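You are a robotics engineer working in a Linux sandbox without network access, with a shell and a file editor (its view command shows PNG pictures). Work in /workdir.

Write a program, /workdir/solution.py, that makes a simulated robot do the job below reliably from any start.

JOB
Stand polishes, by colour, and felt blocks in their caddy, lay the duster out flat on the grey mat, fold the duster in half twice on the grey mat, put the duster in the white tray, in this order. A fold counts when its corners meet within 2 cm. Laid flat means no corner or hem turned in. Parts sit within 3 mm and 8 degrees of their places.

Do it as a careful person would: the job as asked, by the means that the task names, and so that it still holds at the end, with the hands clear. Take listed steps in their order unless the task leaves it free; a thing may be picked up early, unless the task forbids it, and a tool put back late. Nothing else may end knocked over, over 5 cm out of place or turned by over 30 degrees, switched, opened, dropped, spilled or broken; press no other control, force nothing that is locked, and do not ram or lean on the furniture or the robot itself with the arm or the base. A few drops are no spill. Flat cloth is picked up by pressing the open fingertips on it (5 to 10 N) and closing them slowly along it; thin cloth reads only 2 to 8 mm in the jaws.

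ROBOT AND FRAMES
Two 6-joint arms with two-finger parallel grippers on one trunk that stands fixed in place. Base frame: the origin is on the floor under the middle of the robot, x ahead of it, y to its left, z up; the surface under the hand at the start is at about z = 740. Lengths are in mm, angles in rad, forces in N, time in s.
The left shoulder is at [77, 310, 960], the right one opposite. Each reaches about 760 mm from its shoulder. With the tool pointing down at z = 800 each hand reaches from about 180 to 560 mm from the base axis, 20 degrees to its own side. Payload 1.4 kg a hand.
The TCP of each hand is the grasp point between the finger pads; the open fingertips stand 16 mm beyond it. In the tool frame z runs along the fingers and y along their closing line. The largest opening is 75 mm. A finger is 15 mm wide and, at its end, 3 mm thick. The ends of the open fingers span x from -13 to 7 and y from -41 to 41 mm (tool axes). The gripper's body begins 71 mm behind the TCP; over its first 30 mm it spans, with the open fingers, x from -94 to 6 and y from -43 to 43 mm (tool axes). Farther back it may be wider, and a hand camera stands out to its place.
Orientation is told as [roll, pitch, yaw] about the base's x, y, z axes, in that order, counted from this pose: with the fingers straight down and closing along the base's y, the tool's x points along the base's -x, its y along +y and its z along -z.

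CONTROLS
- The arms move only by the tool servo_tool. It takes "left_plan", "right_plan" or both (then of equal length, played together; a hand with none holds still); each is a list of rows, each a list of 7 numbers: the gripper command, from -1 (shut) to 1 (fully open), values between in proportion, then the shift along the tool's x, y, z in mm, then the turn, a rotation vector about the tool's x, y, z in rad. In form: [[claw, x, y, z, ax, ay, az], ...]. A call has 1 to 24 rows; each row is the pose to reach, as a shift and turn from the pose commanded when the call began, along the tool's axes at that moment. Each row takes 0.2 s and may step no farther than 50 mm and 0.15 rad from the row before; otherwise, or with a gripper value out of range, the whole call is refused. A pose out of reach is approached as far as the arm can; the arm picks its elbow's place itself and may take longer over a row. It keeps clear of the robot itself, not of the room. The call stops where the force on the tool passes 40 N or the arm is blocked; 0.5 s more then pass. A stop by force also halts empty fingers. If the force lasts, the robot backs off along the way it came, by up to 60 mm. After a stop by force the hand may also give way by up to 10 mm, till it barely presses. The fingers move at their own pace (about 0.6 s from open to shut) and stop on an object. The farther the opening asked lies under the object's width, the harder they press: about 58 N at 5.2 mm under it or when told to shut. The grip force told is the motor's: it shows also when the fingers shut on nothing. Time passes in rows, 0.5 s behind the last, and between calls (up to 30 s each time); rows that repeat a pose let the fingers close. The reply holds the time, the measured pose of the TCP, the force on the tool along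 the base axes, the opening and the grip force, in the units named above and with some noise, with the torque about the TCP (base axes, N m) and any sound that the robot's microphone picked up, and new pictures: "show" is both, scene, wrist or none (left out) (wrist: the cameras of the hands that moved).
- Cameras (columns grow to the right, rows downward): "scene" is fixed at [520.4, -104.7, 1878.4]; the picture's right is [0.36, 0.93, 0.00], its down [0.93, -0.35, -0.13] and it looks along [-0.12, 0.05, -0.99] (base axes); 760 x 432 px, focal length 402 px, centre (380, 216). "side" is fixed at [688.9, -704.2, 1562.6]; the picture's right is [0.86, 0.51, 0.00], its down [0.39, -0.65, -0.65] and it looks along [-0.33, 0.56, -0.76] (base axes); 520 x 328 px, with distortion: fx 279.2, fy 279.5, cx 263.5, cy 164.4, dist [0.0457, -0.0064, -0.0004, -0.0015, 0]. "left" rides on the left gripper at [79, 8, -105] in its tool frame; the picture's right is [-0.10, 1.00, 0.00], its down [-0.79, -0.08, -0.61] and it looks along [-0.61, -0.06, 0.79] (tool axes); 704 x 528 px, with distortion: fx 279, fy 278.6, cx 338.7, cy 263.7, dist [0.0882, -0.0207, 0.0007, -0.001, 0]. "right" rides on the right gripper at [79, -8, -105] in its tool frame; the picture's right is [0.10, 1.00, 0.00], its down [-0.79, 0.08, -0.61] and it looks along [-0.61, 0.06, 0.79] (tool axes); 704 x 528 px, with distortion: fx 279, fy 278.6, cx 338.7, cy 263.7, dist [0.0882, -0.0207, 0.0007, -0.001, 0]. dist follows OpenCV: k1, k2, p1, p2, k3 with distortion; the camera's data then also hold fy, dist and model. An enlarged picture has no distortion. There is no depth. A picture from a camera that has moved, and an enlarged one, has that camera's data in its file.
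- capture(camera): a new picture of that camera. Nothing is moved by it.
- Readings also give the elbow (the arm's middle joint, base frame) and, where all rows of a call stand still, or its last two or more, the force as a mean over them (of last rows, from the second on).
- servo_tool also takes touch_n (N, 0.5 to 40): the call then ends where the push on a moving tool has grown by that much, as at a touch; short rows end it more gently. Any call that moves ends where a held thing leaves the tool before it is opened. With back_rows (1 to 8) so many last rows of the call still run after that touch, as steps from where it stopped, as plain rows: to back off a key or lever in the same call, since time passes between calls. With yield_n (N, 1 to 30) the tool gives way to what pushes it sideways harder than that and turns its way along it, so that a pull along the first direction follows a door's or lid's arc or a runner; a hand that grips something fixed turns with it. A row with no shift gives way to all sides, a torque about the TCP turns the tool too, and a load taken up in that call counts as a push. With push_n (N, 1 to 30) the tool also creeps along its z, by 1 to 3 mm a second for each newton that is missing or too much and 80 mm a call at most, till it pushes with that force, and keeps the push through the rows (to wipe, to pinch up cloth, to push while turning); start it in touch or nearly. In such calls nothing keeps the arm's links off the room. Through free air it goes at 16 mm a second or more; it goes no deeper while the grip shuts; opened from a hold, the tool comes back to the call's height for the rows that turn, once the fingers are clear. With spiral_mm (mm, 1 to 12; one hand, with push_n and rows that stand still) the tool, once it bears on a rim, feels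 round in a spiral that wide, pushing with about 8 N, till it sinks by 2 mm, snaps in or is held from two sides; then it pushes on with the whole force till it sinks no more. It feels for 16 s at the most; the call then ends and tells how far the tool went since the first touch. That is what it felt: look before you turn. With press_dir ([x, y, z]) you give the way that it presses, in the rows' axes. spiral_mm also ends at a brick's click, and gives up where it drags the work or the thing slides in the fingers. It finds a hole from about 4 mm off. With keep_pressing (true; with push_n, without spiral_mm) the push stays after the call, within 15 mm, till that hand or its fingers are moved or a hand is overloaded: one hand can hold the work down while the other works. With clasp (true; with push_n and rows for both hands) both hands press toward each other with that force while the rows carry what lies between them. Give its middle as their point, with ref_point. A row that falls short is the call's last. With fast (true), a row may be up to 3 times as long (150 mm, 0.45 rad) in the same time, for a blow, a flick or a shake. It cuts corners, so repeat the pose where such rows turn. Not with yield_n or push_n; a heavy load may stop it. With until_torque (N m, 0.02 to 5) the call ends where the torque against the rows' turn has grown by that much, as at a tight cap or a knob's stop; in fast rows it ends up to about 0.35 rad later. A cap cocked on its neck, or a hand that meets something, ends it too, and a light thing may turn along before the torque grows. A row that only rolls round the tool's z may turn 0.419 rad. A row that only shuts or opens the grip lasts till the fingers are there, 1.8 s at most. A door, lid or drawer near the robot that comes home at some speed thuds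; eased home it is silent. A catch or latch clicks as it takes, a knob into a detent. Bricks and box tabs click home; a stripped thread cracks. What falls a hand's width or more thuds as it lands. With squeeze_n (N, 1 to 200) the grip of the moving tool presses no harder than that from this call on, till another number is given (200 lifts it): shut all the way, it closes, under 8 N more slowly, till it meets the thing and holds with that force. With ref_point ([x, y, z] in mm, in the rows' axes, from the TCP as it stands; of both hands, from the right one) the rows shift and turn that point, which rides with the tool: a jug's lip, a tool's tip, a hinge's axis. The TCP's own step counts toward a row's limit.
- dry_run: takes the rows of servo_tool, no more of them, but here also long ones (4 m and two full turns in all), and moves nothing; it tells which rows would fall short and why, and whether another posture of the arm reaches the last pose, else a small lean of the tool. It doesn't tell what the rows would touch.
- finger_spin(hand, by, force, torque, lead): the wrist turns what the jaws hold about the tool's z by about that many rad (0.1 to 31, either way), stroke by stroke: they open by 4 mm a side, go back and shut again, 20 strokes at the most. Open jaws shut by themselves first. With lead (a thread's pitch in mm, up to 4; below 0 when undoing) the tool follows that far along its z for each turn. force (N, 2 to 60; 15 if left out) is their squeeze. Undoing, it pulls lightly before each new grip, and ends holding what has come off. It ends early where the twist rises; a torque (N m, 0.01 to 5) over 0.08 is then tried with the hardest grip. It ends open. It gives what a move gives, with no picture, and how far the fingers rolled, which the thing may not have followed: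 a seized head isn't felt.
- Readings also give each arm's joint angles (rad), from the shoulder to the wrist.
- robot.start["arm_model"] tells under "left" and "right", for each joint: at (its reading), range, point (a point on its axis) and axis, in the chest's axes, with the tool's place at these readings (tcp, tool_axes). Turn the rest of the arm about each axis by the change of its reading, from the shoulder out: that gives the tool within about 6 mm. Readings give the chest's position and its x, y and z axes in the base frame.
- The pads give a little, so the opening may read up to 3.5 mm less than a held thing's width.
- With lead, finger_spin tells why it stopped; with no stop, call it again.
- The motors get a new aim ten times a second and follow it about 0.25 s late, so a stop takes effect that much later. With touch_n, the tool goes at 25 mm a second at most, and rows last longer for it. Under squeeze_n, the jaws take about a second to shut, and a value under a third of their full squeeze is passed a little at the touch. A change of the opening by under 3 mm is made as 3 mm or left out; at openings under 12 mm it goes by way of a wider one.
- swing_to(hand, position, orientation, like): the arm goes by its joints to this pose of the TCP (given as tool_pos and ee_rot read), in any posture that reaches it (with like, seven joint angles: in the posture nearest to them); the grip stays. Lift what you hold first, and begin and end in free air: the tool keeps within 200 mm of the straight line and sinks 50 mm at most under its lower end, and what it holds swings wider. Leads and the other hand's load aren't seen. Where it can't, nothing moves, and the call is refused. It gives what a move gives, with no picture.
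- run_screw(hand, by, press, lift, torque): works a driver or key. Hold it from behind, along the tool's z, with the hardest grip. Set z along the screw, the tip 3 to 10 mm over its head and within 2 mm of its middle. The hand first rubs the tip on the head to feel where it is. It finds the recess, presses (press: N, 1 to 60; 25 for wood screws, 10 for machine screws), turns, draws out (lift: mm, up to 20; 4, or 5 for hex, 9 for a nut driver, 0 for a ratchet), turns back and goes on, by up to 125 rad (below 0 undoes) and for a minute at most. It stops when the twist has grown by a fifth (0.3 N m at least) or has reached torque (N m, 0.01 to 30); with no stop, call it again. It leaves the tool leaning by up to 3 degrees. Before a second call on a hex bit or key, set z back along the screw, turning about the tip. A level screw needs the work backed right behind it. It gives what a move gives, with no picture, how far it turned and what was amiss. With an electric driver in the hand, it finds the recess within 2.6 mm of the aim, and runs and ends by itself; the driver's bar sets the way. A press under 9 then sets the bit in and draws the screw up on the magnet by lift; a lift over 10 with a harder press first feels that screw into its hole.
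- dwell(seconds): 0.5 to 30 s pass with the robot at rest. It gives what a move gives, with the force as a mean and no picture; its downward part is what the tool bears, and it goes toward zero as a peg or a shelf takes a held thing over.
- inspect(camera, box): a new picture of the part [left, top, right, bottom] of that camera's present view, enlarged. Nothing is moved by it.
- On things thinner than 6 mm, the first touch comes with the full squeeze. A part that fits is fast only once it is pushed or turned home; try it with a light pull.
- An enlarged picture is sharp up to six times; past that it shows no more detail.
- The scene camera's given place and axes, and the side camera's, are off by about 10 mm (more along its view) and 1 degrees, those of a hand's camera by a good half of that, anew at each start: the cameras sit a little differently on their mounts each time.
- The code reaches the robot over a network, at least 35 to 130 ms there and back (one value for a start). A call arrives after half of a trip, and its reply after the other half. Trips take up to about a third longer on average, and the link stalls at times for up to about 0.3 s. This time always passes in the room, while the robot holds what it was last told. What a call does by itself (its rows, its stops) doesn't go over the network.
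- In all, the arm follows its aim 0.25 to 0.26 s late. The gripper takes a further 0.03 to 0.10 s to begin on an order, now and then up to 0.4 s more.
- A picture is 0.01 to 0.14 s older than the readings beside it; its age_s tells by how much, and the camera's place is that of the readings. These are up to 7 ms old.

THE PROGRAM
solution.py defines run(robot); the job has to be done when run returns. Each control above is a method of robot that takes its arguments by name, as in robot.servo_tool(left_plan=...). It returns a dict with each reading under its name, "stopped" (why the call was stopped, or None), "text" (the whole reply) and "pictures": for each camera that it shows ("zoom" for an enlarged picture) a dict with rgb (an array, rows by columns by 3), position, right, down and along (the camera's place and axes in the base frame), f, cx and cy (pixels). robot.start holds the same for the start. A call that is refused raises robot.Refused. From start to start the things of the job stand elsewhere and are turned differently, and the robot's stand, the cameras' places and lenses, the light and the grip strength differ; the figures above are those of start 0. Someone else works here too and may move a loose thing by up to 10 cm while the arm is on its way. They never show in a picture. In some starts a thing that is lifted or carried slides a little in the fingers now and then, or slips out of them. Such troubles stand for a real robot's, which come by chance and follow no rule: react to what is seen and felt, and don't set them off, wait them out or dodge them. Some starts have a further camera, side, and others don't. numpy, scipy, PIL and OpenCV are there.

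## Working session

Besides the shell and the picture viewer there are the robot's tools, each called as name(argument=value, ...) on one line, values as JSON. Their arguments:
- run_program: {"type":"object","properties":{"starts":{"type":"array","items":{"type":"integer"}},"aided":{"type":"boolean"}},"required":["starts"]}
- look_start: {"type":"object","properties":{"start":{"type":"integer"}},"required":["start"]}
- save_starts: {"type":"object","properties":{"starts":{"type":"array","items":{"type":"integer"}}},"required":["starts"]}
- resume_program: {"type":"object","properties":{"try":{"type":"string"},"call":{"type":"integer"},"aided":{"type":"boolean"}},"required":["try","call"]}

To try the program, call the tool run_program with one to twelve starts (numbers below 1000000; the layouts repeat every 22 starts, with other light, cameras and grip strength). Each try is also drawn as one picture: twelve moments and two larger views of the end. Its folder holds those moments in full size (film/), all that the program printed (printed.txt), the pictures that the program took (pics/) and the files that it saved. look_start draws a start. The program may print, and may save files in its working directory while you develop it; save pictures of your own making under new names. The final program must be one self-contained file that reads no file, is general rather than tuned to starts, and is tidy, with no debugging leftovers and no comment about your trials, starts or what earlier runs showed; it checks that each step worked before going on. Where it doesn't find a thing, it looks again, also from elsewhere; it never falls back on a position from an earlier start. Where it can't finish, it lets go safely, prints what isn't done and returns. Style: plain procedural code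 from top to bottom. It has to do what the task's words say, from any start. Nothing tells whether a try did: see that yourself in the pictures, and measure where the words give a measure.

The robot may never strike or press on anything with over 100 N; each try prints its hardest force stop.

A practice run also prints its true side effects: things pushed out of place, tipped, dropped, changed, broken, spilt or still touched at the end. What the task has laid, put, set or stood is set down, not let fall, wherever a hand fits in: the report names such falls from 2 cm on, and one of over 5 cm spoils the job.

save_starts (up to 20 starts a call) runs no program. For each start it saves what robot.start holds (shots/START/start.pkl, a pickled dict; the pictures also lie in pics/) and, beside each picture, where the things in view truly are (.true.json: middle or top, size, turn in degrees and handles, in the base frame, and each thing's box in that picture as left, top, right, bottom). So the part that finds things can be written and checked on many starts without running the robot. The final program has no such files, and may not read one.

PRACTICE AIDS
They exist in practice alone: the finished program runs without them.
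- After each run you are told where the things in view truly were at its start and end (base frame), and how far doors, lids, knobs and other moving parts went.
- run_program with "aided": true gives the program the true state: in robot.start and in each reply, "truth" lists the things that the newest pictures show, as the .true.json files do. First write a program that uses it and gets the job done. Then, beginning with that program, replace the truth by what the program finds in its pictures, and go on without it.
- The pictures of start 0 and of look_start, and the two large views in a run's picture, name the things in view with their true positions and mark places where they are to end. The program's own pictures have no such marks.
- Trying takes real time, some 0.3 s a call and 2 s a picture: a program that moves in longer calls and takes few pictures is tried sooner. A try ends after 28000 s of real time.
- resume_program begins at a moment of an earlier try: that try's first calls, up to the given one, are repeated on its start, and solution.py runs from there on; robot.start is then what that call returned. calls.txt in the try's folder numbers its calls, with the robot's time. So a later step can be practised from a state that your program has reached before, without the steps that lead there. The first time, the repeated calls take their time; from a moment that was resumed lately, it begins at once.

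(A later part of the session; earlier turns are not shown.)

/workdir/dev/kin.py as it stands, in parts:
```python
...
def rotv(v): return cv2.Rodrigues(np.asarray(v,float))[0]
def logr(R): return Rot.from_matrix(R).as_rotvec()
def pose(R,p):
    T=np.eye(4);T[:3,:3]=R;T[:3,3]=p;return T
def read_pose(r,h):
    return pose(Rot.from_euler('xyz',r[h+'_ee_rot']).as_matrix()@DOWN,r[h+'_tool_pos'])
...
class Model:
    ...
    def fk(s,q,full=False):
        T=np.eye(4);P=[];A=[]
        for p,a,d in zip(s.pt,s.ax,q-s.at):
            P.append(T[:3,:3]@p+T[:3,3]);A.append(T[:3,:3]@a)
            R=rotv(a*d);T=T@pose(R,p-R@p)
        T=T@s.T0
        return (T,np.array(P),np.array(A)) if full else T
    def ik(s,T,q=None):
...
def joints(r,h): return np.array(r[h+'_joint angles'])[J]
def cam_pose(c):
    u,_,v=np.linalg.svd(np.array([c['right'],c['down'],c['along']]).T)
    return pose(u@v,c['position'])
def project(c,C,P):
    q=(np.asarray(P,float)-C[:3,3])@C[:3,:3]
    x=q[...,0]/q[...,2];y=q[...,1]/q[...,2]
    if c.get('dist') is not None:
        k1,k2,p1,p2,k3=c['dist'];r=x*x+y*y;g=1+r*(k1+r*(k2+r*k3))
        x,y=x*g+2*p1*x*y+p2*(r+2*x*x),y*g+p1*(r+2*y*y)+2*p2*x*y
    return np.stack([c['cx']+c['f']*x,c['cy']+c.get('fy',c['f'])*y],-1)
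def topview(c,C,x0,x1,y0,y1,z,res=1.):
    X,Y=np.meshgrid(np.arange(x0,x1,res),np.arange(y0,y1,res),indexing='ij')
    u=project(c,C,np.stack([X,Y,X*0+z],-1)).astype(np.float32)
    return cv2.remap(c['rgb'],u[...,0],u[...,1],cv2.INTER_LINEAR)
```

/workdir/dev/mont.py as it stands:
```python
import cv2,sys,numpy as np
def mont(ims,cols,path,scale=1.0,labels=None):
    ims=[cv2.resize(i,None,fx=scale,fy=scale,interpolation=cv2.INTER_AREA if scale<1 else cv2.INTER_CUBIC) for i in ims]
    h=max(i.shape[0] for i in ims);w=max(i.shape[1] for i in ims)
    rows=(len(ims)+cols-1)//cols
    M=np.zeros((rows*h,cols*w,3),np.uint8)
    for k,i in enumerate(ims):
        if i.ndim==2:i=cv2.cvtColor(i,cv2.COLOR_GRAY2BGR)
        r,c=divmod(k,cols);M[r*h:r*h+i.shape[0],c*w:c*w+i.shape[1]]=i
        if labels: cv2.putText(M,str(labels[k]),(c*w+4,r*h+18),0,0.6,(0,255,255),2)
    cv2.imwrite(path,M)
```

View /workdir/out/a.png

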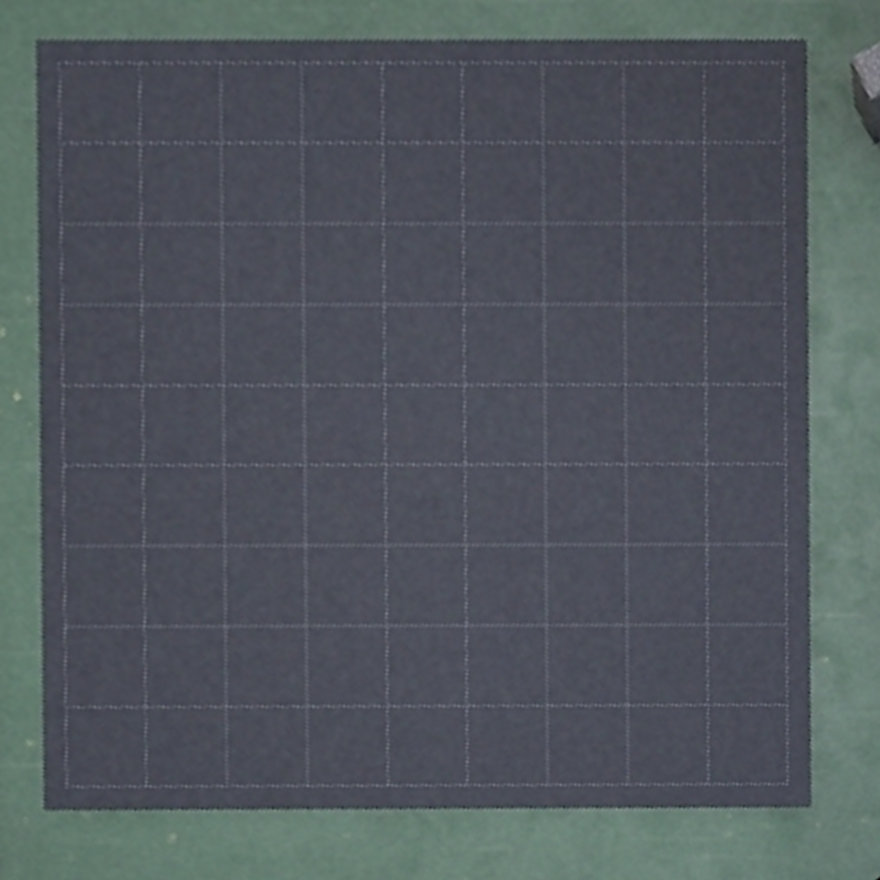

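View /workdir/out/b.png

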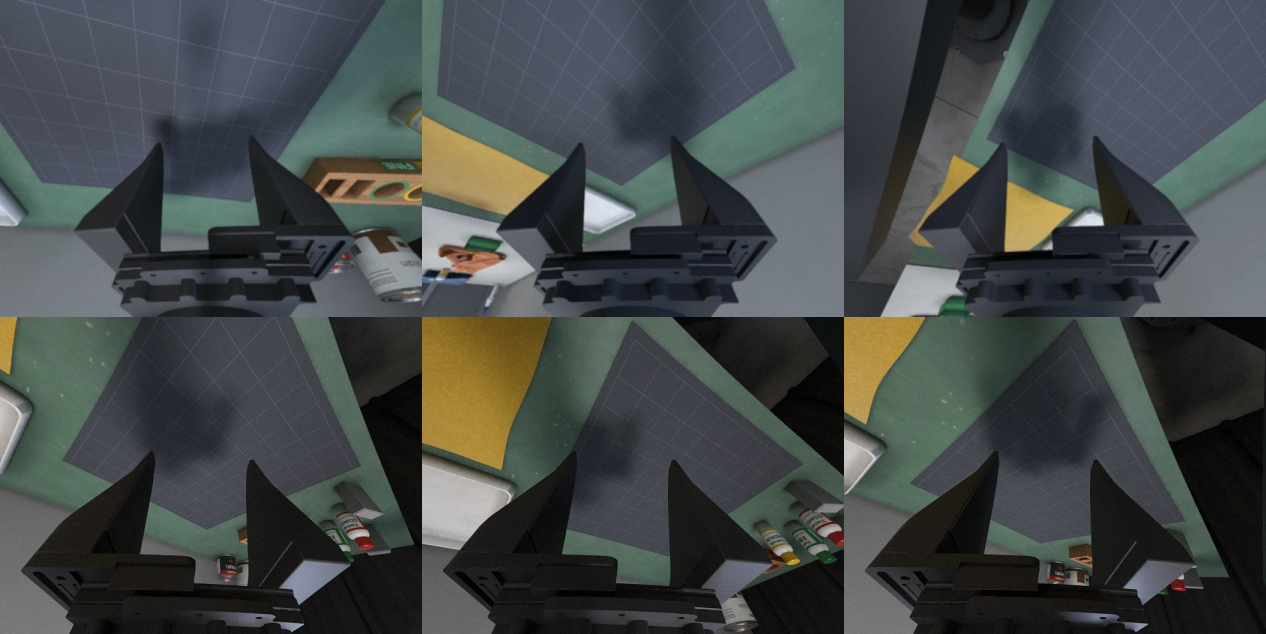

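```bash
cd /workdir/dev; cat > matfit.py <<'E'
from kin import *
from scipy.ndimage import map_coordinates, gaussian_filter
def samp(im,u): return map_coordinates(im,[u[...,1],u[...,0]],order=1,mode='nearest')
def nudge(C,d):
    return pose(rotv(d[3:])@C[:3,:3],C[:3,3]+d[:3])
def mat_model(mx,my):
    t=np.arange(-176,177,8.);E=[];N=[]
    for n in [(1,0),(-1,0),(0,1),(0,-1)]:
        n=np.array(n,float);tt=np.array([-n[1],n[0]])
        for a in t: E.append(n*190+tt*a);N.append(n)
    L=[];LN=[]
    for g in np.arange(-140,141,40.):
        for a in np.arange(-180,180,40.):
            for o in (10,20,30):
                L+= [(g,a+o),(a+o,g)];LN+=[(1,0),(0,1)]
    f=lambda A,o:np.c_[np.array(A,float)+o[:2],np.full(len(A),o[2])]
    o=np.array([mx,my,742.]);z=np.zeros(3)
    return f(E,o),f(N,z),f(L,o),f(LN,z)
def finger_mask(c,h):
    m=np.ones(c['rgb'].shape[:2],np.uint8)
    if h:
        cv2.fillPoly(m,[np.array([[255,215],[290,225],[295,370],[395,370],[395,215],[440,205],[660,380],[660,528],[20,528],[20,385],[230,210]])],0)
    return m
def search(c,C,im,P,N,rng,kind,mask):
    front=((P-C[:3,3])@C[:3,2])
    q=(P-C[:3,3])@C[:3,:3]
    ok=(front>30)&(np.hypot(q[:,0],q[:,1])<1.55*front)
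    P=P[ok];N=N[ok]
    u=project(c,C,P);tn=project(c,C,P+np.cross([0,0,1],N))-u;tn/=np.linalg.norm(tn,axis=1)[:,None]
    n=np.c_[-tn[:,1],tn[:,0]];n*=np.sign((n*(project(c,C,P+N)-u)).sum(1))[:,None]
    H,W=im.shape
    ok=(u[:,0]>5)&(u[:,0]<W-6)&(u[:,1]>5)&(u[:,1]<H-6)
    ok[ok]=mask[u[ok,1].astype(int),u[ok,0].astype(int)]>0
    P,u,n,tn=P[ok],u[ok],n[ok],tn[ok]
    s=np.arange(-rng-3,rng+3.01,.5)
    prof=sum(samp(im,u[:,None]+s[None,:,None]*n[:,None]+k*tn[:,None]) for k in (-3,-1.5,0,1.5,3))/5
    if kind=='edge': r=prof[:,8:]-prof[:,:-8];s=s[4:-4]
    else: r=prof[:,5:-5]-np.maximum(prof[:,10:],prof[:,:-10])*.5-(prof[:,10:]+prof[:,:-10])*.25;s=s[5:-5]
    k=r[:,1:-1].argmax(1)+1;i=np.arange(len(k));a,b,d=r[i,k-1],r[i,k],r[i,k+1]
    off=s[k]+.5*np.clip(.5*(a-d)/np.minimum(a-2*b+d,-1e-9),-1,1)
    return P,u+off[:,None]*n,n,b
def solve(c,C,C0,P,U,n,scale,prior):
    for it in range(4):
        r=((project(c,C,P)-U)*n).sum(1)
        e=np.array([.1]*3+[1e-4]*3)
        Jm=np.stack([(((project(c,nudge(C,np.eye(6)[k]*e[k]),P)-U)*n).sum(1)-r)/e[k] for k in range(6)],1)
        w=1/(1+(r/scale)**2)**2/scale**2
        d0=np.r_[C[:3,3]-C0[:3,3],logr(C[:3,:3]@C0[:3,:3].T)]
        H=Jm.T@(Jm*w[:,None])+np.diag(prior**-2.)
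        C=nudge(C,-np.linalg.solve(H,Jm.T@(w*r)+d0/prior**2))
    return C,r,H
def fit_mat(c,C0,mx,my,h=None):
    rgb=gaussian_filter(c['rgb'].astype(np.float32),(.7,.7,0))+4
    g=np.log(rgb[...,1])-np.log(rgb[...,2])*.7-np.log(rgb[...,0])*.3;lum=np.log(rgb.sum(2))
    E,N,L,LN=mat_model(mx,my);mask=finger_mask(c,h);C=C0
    for rng,sc in [(45,20),(30,10),(15,4),(8,2)]:
        P,U,n,b=search(c,C,g,E,N,rng,'edge',mask);k=b>.07
        C,r,H=solve(c,C,C0,P[k],U[k],n[k],sc,np.array([6,6,6,.03,.03,.03]))
    for rng,sc in [(9,4),(5,2),(3,1),(2,.6)]:
        P,U,n,b=search(c,C,g,E,N,rng,'edge',mask);k=b>.07
        P2,U2,n2,b=search(c,C,lum,L,LN,rng,'line',mask);k2=b>.03
        P,U,n=np.r_[P[k],P2[k2]],np.r_[U[k],U2[k2]],np.r_[n[k],n2[k2]]
        C,r,H=solve(c,C,C0,P,U,n,sc,np.array([20,20,20,.1,.1,.1]))
    return C,np.median(np.abs(r)),(np.abs(r)<1).sum(),len(r),np.sqrt(np.diag(np.linalg.inv(H)))
if __name__=='__main__':
    import pickle,sys
    for run in sys.argv[1:]:
        s,log=pickle.load(open(f'../runs/{run}/log.pkl','rb'))
        T={t['name']:t for t in s['truth']}; mx,my,_=T['grey mat']['top']
        out=[]
        for i,r in enumerate(log):
            h=list(r['pictures'])[0];c=r['pictures'][h];C0=cam_pose(c)
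            C,res,n,N,sd=fit_mat(c,C0,mx,my,h if h!='zoom' else None)
            if i%8==0: print(h,(C[:3,3]-C0[:3,3]).round(1),np.degrees(logr(C[:3,:3]@C0[:3,:3].T)).round(1),round(res,2),n,N,sd[:3].round(2))
            if h!='zoom': out.append(dict(h=h,C=C,C0=C0,q=joints(r,h),T=read_pose(r,h),res=res,n=n,N=N,cmd=r['cmd'][h]))
        pickle.dump((s['arm_model'],out),open(f'../out/cal_{run}.pkl','wb'))
E
python3 matfit.py 004_start4 004_start11 004_start15
```

```text
zoom [-4.5 -4.9 -0.9] [ 0.5 -0.7 -0.3] 0.19 612 612 [2.06 2.   1.09]
left [ 4.2 -1.9  1.9] [1.8 1.  2.9] 0.27 354 361 [0.27 0.36 0.15]
left [-2.3  6.1  2.4] [1.3 2.5 2.8] 0.23 364 371 [0.27 0.25 0.26]
left [ 0.8  0.2 -2. ] [0.2 2.9 2.3] 0.17 163 163 [0.45 0.38 0.33]
right [ 3.2  4.8 -3. ] [-0.5 -0.8  1.5] 0.23 337 364 [0.21 0.16 0.23]
right [ 3.4  2.6 -6.7] [-0.5 -1.   1.4] 0.19 323 325 [0.25 0.19 0.25]
right [ 5.2  2.1 -4.7] [-0.4 -0.4  1.5] 0.17 332 355 [0.2  0.15 0.18]
right [ 6.8  0.9 -4.4] [-1.1 -0.4  1.7] 0.18 282 283 [0.37 0.34 0.26]
zoom [-7.5 -2.4 15.6] [ 0.3 -0.2 -0.1] 0.15 591 612 [1.8  1.99 1.2 ]
left [ 9.2  2.4 -3.4] [2.1 4.  1.5] 0.16 265 295 [0.13 0.14 0.12]
left [ 9.6  2.7 -3.8] [2.4 3.7 1.5] 0.13 326 358 [0.2  0.22 0.18]
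left [14.   2.8 -3.4] [1.7 3.7 1.6] 0.25 217 257 [0.2  0.22 0.14]
right [12.4 -8.   0.8] [-2.8  2.7  0.6] 0.12 277 300 [0.17 0.19 0.19]
right [ 8.7 -8.1  0.7] [-2.  3.  1.] 0.17 333 375 [0.18 0.22 0.24]
right [11.2 -3.2 -0.2] [-2.1  2.7  0.8] 0.14 318 331 [0.26 0.31 0.22]
right [  6.4 -10.8   0.1] [-2.7  3.1  0.9] 0.12 384 404 [0.18 0.26 0.26]
zoom [ 9.2 -6.4 13.6] [ 0.1 -0.   0.8] 0.12 612 612 [3.07 3.   0.95]
left [ 2.3 -7.4 -1.5] [2.8 0.3 1.9] 0.18 351 384 [0.24 0.36 0.15]
left [-5.4  0.4  2.3] [2.5 1.1 2.4] 0.16 384 408 [0.24 0.22 0.25]
left [ 3.4 -6.2 -0.6] [1.4 2.4 2. ] 0.18 148 151 [0.53 0.42 0.39]
right [-9.2 -1.6 19.2] [-3.6 -0.1 -2.4] 0.24 341 355 [0.24 0.18 0.25]
right [ -9.4  11.8 -19.5] [-0.2 -1.5 -2.3] 0.32 90 114 [0.8  0.34 0.96]
right [-8.   4.4 18.8] [-3.7 -0.8 -1.8] 0.16 333 357 [0.24 0.18 0.2 ]
right [-10.1   7.2  12.5] [-3.  -0.4 -2.4] 0.15 297 297 [0.39 0.36 0.29]
```

```bash
cd /workdir/dev; cat > calfit.py <<'E'
from kin import *
import pickle,sys
from scipy.optimize import least_squares
np.set_printoptions(linewidth=200,suppress=True,precision=2)
def grav(m,q):
    T,P,A=m.fk(q,True)
    coms=[(1,(P[1]+P[2])/2,1.4),(2,(P[2]+P[3])/2,1.0),(3,P[4],.45),(4,P[5],.4),(5,(T@[-45,0,-105,1])[:3],.7)]
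    return np.array([sum(ms*np.cross(c-P[j],[0,0,-9.81e-3])@A[j] for k,c,ms in coms if k>=j) for j in range(6)])
for run in sys.argv[1:]:
  am,out=pickle.load(open(f'../out/cal_{run}.pkl','rb'))
  for h in ['left','right']:
    m=Model({'arm_model':am},h)
    D=[o for o in out if o['h']==h]
    prev=None
    for o in D:
        o['dq']=np.sign(o['q']-prev) if prev is not None else np.zeros(6);prev=o['q']
    D=[o for o in D if o['n']>140 and o['n']>.8*o['N']]
    X=np.mean([np.linalg.inv(o['T'])@o['C0'] for o in D],0);u,_,v=np.linalg.svd(X[:3,:3]);X[:3,:3]=u@v
    for o in D:
        o['T']=o['C0']@np.linalg.inv(X); o['q2']=m.ik(o['T'],o['q'])[0];o['g']=grav(m,o['q'])
        o['Jm']=m.fk(o['q'],True)
    print(run,h,len(D),'q noise',np.std([o['q2']-o['q'] for o in D],0)*1000,'grav',np.mean([o['g'] for o in D],0))
    def design(o,use):
        T,P,A=o['Jm'];c=o['C0'][:3,3];Rc=o['C0'][:3,:3]
        Jq=np.vstack([np.cross(A,c-P).T,A.T*100])/100
        cols=[Jq,np.block([[T[:3,:3],np.zeros((3,3))],[np.zeros((3,3)),T[:3,:3]]])];pr=[[4]*6,[4]*3+[1]*3]
        if 'g' in use: cols.append((Jq*o['g'])[:,1:5]);pr.append([2]*4)
        if 'b' in use: cols.append(Jq*o['dq']);pr.append([1]*6)
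        if 'B' in use:
            E=np.eye(3);cols.append(np.block([[E,np.cross(E,c-P[0]).T/100],[0*E,E]]));pr.append([5]*3+[1]*3)
        if 's' in use: cols.append(Jq*(o['q']-np.mean([x['q'] for x in D],0)));pr.append([2]*6)
        return np.hstack(cols),np.concatenate(pr)
    y=np.concatenate([np.r_[o['C'][:3,3]-o['C0'][:3,3],100*logr(o['C'][:3,:3]@o['C0'][:3,:3].T)] for o in D])
    for use in ['','g','b','B','s','gb','gbB','gbBs']:
        A=np.vstack([design(o,use)[0] for o in D]);pr=design(D[0],use)[1]
        x=np.linalg.solve(A.T@A/.25+np.diag(pr**-2.),A.T@y/.25)
        r=(y-A@x).reshape(-1,6)
        print('  %-5s'%use,r.std(0),x if use in('gb','gbB') else '')
E
python3 calfit.py 004_start4 004_start11 004_start15
```

```text
004_start4 left 30 q noise [0.57 0.93 0.86 0.8  0.63 0.52] grav [ 0.   10.54  5.39  0.47 -0.02  0.  ]
        [0.82 2.27 1.3  0.69 0.71 0.27] 
  g     [0.76 2.27 0.81 0.7  0.75 0.33] 
  b     [1.06 1.64 1.28 0.57 0.72 0.36] 
  B     [0.55 0.75 0.67 0.31 0.44 0.22] 
  s     [1.33 1.42 1.07 0.58 0.75 0.46] 
  gb    [1.01 1.66 0.84 0.61 0.76 0.38] [-1.56  3.82 -5.61  1.39  1.54  3.07 -0.43  0.24 -7.96  1.45  1.53 -0.3  -0.19  1.09 -1.02 -4.65 -0.4   0.04  0.19 -0.1  -0.01 -0.04]
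  gbB   [0.45 0.68 0.67 0.28 0.32 0.16] [-0.14  0.42 -0.71  2.49  0.7   4.66  1.32  0.24 -3.    1.26 -0.   -0.27  0.03  0.42  0.88 -0.2  -0.1  -0.02  0.08  0.03 -0.08 -0.16 10.51  0.35  0.09  0.05 -1.    0.01]
  gbBs  [0.42 0.5  0.61 0.24 0.25 0.26] 
004_start4 right 30 q noise [0.77 0.93 1.51 0.91 0.58 0.87] grav [ 0.    8.62  5.34  0.51  0.01 -0.  ]
        [0.65 0.66 0.98 0.5  0.5  0.32] 
  g     [0.65 0.67 0.9  0.49 0.42 0.32] 
  b     [0.68 0.51 0.91 0.5  0.52 0.24] 
  B     [0.63 0.63 0.81 0.36 0.45 0.28] 
  s     [0.61 0.65 0.88 0.53 0.49 0.33] 
  gb    [0.68 0.53 0.82 0.48 0.44 0.25] [-0.09 -1.47  1.21 -0.59  0.43 -2.61 -4.13  2.17  7.62  0.61  0.25 -0.36  0.08 -0.16  0.95  0.94 -0.16 -0.04  0.1   0.07 -0.1  -0.03]
  gbB   [0.64 0.52 0.65 0.32 0.4  0.19] [-0.13 -1.47  2.2   0.13 -0.13 -2.54 -4.83  1.94  5.64  0.44  0.02 -0.32  0.11 -0.31  0.61  0.67 -0.13 -0.05  0.03 -0.01 -0.18 -0.01  1.49  0.43 -3.75 -0.27 -1.1  -0.01]
  gbBs  [0.59 0.46 0.64 0.28 0.33 0.21] 
004_start11 left 29 q noise [0.61 1.04 1.38 1.17 0.56 0.61] grav [ 0.   11.58  5.54  0.55 -0.01  0.  ]
        [0.96 2.08 1.28 0.53 0.78 0.25] 
  g     [0.88 2.07 0.89 0.67 0.62 0.29] 
  b     [0.91 1.65 1.28 0.59 0.7  0.29] 
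  B     [0.9  0.62 0.9  0.34 0.28 0.21] 
  s     [1.11 1.29 1.   0.66 0.56 0.41] 
  gb    [0.79 1.7  0.97 0.66 0.58 0.29] [-3.41  6.17 -5.78  4.72 -1.27 -0.33 -6.89 -2.94  3.71  0.46  2.21 -0.01 -0.25  0.45  0.84 -2.85 -0.32  0.09  0.17  0.16  0.13 -0.04]
  gbB   [0.72 0.55 0.82 0.28 0.25 0.13] [-1.59  0.7   1.26  6.08 -1.79  1.5  -5.32 -2.36  7.3   0.38  0.49  0.01 -0.01 -0.26  1.29  0.36 -0.16  0.02 -0.09  0.07 -0.1  -0.14 12.78 -0.34 -2.73  0.26 -0.54  0.1 ]
  gbBs  [0.71 0.55 0.82 0.28 0.26 0.13] 
004_start11 right 28 q noise [0.87 0.79 1.21 0.66 0.69 0.65] grav [0.   9.48 5.44 0.58 0.   0.  ]
        [1.01 3.06 1.9  0.99 0.72 0.32] 
  g     [1.12 3.04 1.33 0.91 0.84 0.35] 
  b     [1.31 1.89 1.55 0.91 0.83 0.67] 
  B     [0.39 0.74 0.85 0.37 0.43 0.25] 
  s     [1.26 1.61 1.28 0.88 0.95 0.76] 
  gb    [1.37 1.89 1.25 0.87 0.88 0.67] [-1.93  5.87 -4.75  4.68 -1.52 -3.53 -3.48 -0.96 -0.97  0.61  1.21  0.15 -0.19  0.12  0.36 -0.59 -0.6   0.    0.45  0.13  0.25  0.34]
  gbB   [0.37 0.65 0.73 0.3  0.23 0.19] [-0.38  1.06  1.24  5.94 -2.27 -1.74 -2.69 -1.59  2.15  0.64  0.05  0.09  0.07 -0.28  1.33  1.89 -0.13 -0.06 -0.01 -0.04  0.02  0.04 14.64 -1.87 -4.67 -0.22 -2.35 -0.02]
  gbBs  [0.33 0.53 0.7  0.25 0.18 0.25] 
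004_start15 left 30 q noise [0.71 0.81 1.2  0.9  0.78 0.75] grav [ 0.   10.55  5.39  0.47 -0.01  0.  ]
        [1.18 6.41 1.24 0.5  0.55 0.29] 
  g     [1.2  6.37 1.11 0.55 0.47 0.31] 
  b     [1.48 6.27 1.25 0.52 0.59 0.28] 
  B     [1.53 5.7  1.2  0.49 0.44 0.24] 
  s     [1.9  6.01 1.16 0.47 0.56 0.48] 
  gb    [1.56 6.2  1.1  0.64 0.49 0.3 ] [-0.64  1.91 -6.52  3.32  3.13  2.91  0.78 -3.67  3.93  0.15  1.91  0.27 -0.12  0.8   1.52 -1.96 -0.25  0.02 -0.01  0.28  0.04 -0.15]
  gbB   [1.66 5.52 1.02 0.64 0.41 0.3 ] [  1.67  -4.08   2.05   6.27   2.23   5.16   1.62  -4.23   4.    -0.27   0.56  -0.02   0.2   -0.77   3.1    0.17   0.1    0.02  -0.08   0.55   0.04  -0.05  13.86   3.78 -10.08   0.65  -0.42  -0.1 ]
  gbBs  [1.79 5.4  0.85 0.68 0.51 0.4 ] 
004_start15 right 23 q noise [0.7  0.99 1.43 0.84 0.78 0.79] grav [ 0.    9.11  5.43  0.56  0.01 -0.  ]
        [ 3.1  10.9   1.75  0.38  0.61  0.27] 
  g     [ 3.09 10.76  1.73  0.66  0.95  0.33] 
  b     [ 3.17 10.64  1.75  0.6   0.78  0.85] 
  B     [2.99 9.99 1.9  0.57 0.73 0.42] 
  s     [ 3.2  10.66  1.98  0.56  0.78  0.5 ] 
  gb    [ 3.17 10.5   1.75  0.77  1.05  0.93] [  1.43   4.07   2.13   0.19   5.     4.36   2.16   5.34 -16.13   1.67   0.87   0.09  -0.21  -0.81   1.62   7.8   -0.33  -0.3   -0.18   0.13   0.66  -1.11]
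  gbB   [3.17 9.3  2.35 1.   1.28 0.97] [ -1.98   8.87  -0.17  -2.01   3.83   1.47   1.54   4.32 -17.46  -0.3    1.52   0.27  -0.38  -0.16   0.51  -0.38  -0.69  -0.32  -0.32   0.04   0.43  -1.1   -8.31  10.6    4.02  -0.85  -3.58  -0.12]
  gbBs  [3.12 9.14 2.35 1.01 0.84 1.06] 
```

```bash
cd /workdir/dev; cat > fr.py <<'E'
from kin import *
import pickle,sys
np.set_printoptions(linewidth=200,suppress=True,precision=1)
for run in sys.argv[1:]:
  am,out=pickle.load(open(f'../out/cal_{run}.pkl','rb'))
  for h in ['left','right']:
    m=Model({'arm_model':am},h)
    D=[o for o in out if o['h']==h]
    qc=np.array([m.ik(o['cmd'],o['q'])[0] for o in D]);q=np.array([o['q'] for o in D])
    e=(q-qc)[1:]*1000;s=np.sign(np.diff(qc,axis=0))
    f=[np.polyfit(s[:,j],e[:,j],1) for j in range(6)]
    print(run,h,'band',np.array([x[0] for x in f]),'bias',np.array([x[1] for x in f]),'res',np.array([np.std(e[:,j]-np.polyval(f[j],s[:,j])) for j in range(6)]))
E
python3 fr.py 004_start4 004_start11 004_start15
python3 -c "
from mont import *
import pickle
ims=[]
for run in ['004_start4','004_start11','004_start15']:
  s,log=pickle.load(open(f'../runs/{run}/log.pkl','rb'))
  for h in ['left','right']:
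    a=np.array([r['pictures'][h]['rgb'] for r in log if h in r['pictures']][:8])
    ims.append(np.clip(a.mean(0)[190:400,200:500,::-1]*2,0,255).astype('uint8'))
mont(ims,2,'../out/a.png',2)
"
```

```text
004_start4 left band [-0.6 -5.2 -4.2 -2.1 -5.6 -3.1] bias [ 2.1 -1.9  7.2 -4.9  1.8  0.5] res [ 3.   8.  13.7  9.   2.8  3.4]
004_start4 right band [-2.9 -4.9 -1.8 -1.4 -5.2 -4.7] bias [ 1.1  1.3 -1.5 -1.2  0.8  0.6] res [3.2 5.6 9.5 6.1 2.5 3.5]
004_start11 left band [-2.5 -8.  -4.7 -4.5 -3.9 -3.8] bias [-0.8  0.5  1.1 -0.8 -0.9 -0.8] res [ 1.8  5.5 10.1  7.1  3.3  2.1]
004_start11 right band [-2.8 -5.4 -4.  -4.7 -4.7 -2.7] bias [ 1.1 -0.8  2.6 -3.6  1.2  0.3] res [2.1 5.8 4.6 5.3 3.6 2.2]
004_start15 left band [-2.3 -6.3 -4.3 -2.6 -4.  -3.5] bias [-0.2 -0.1  4.7 -4.7  0.1  0.2] res [2.  6.4 7.6 7.  3.2 2.7]
004_start15 right band [-2.2 -6.2 -4.2 -3.9 -4.  -4.1] bias [-0.4  1.4 -0.9 -1.2  0.  -0.1] res [1.6 5.  8.3 5.8 2.3 2.2]
```

View /workdir/out/a.png

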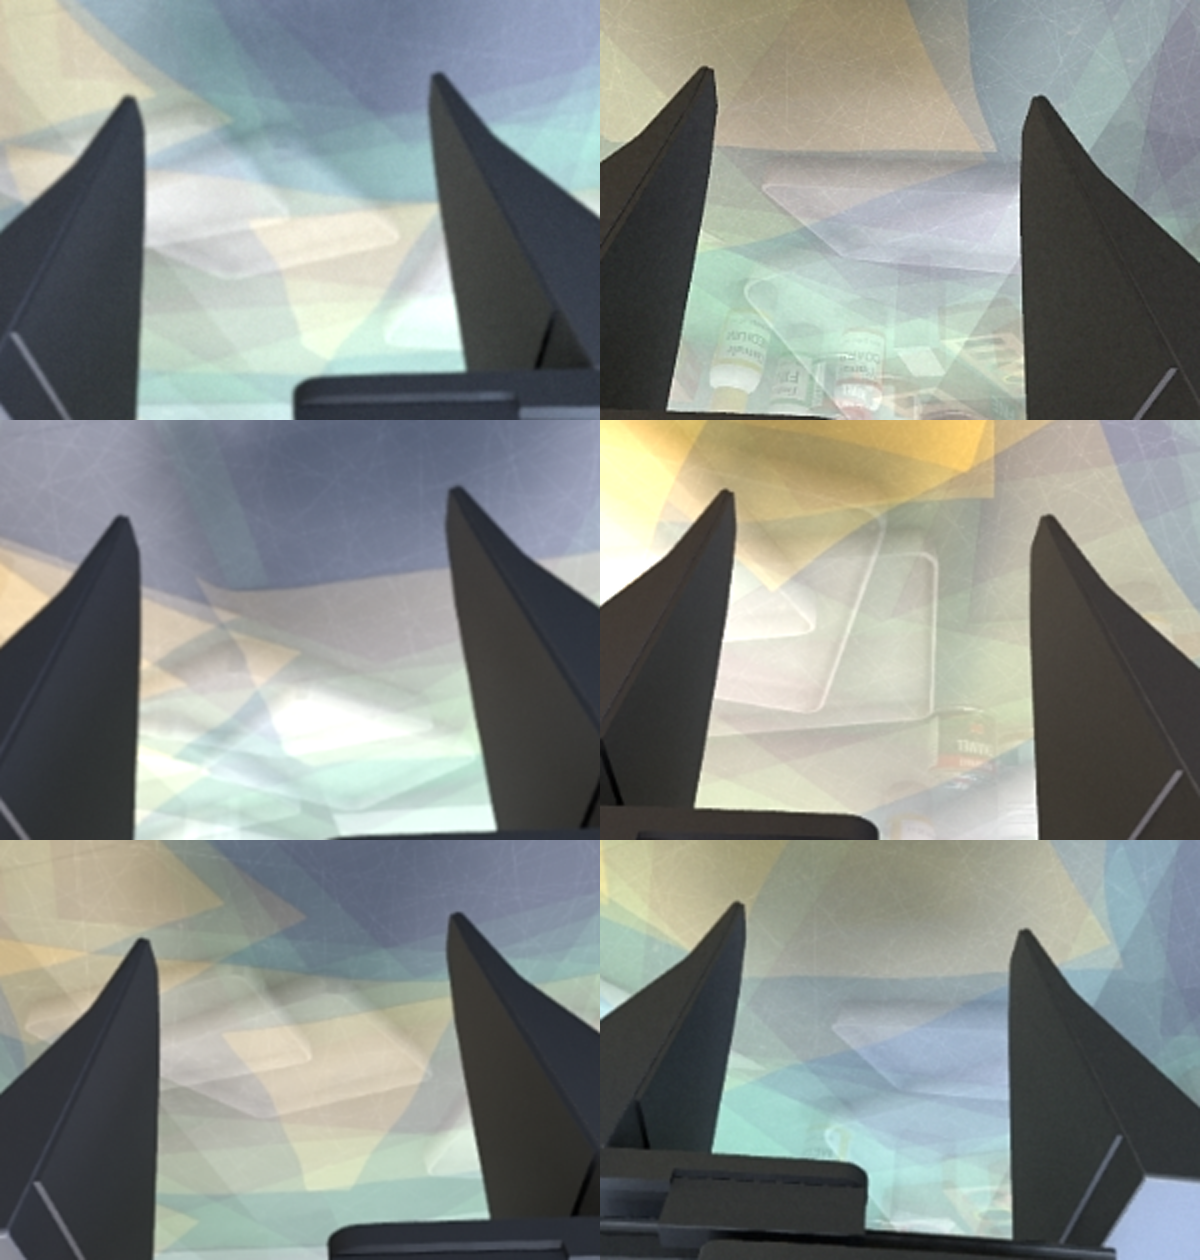

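```bash
cd /workdir/dev; python3 -c "
from kin import *
from mont import *
import pickle
ims=[]
for i,z in [(8,890),(8,740),(10,740),(0,740)]:
  s=pickle.load(open(f'../shots/{i}/start.pkl','rb'))
  c=s['pictures']['scene']
  t=topview(c,cam_pose(c),-200,900,-800,900,z,2.2)[...,::-1].copy()
  t=np.clip((t/255.)**.7*255,0,255).astype('uint8')
  for x in range(-200,900,100): cv2.line(t,(0,int((x+200)/2.2)),(12,int((x+200)/2.2)),(0,255,255)); cv2.putText(t,str(x),(14,int((x+200)/2.2)+4),0,.35,(0,255,255))
  for y in range(-800,900,100): cv2.line(t,(int((y+800)/2.2),0),(int((y+800)/2.2),500),(90,140,140) if y%500==0 else (80,80,80)); cv2.putText(t,str(y),(int((y+800)/2.2)-12,490),0,.35,(0,255,255))
  ims.append(t)
mont(ims,2,'../out/a.png')
"
```

```text
(no output)
```

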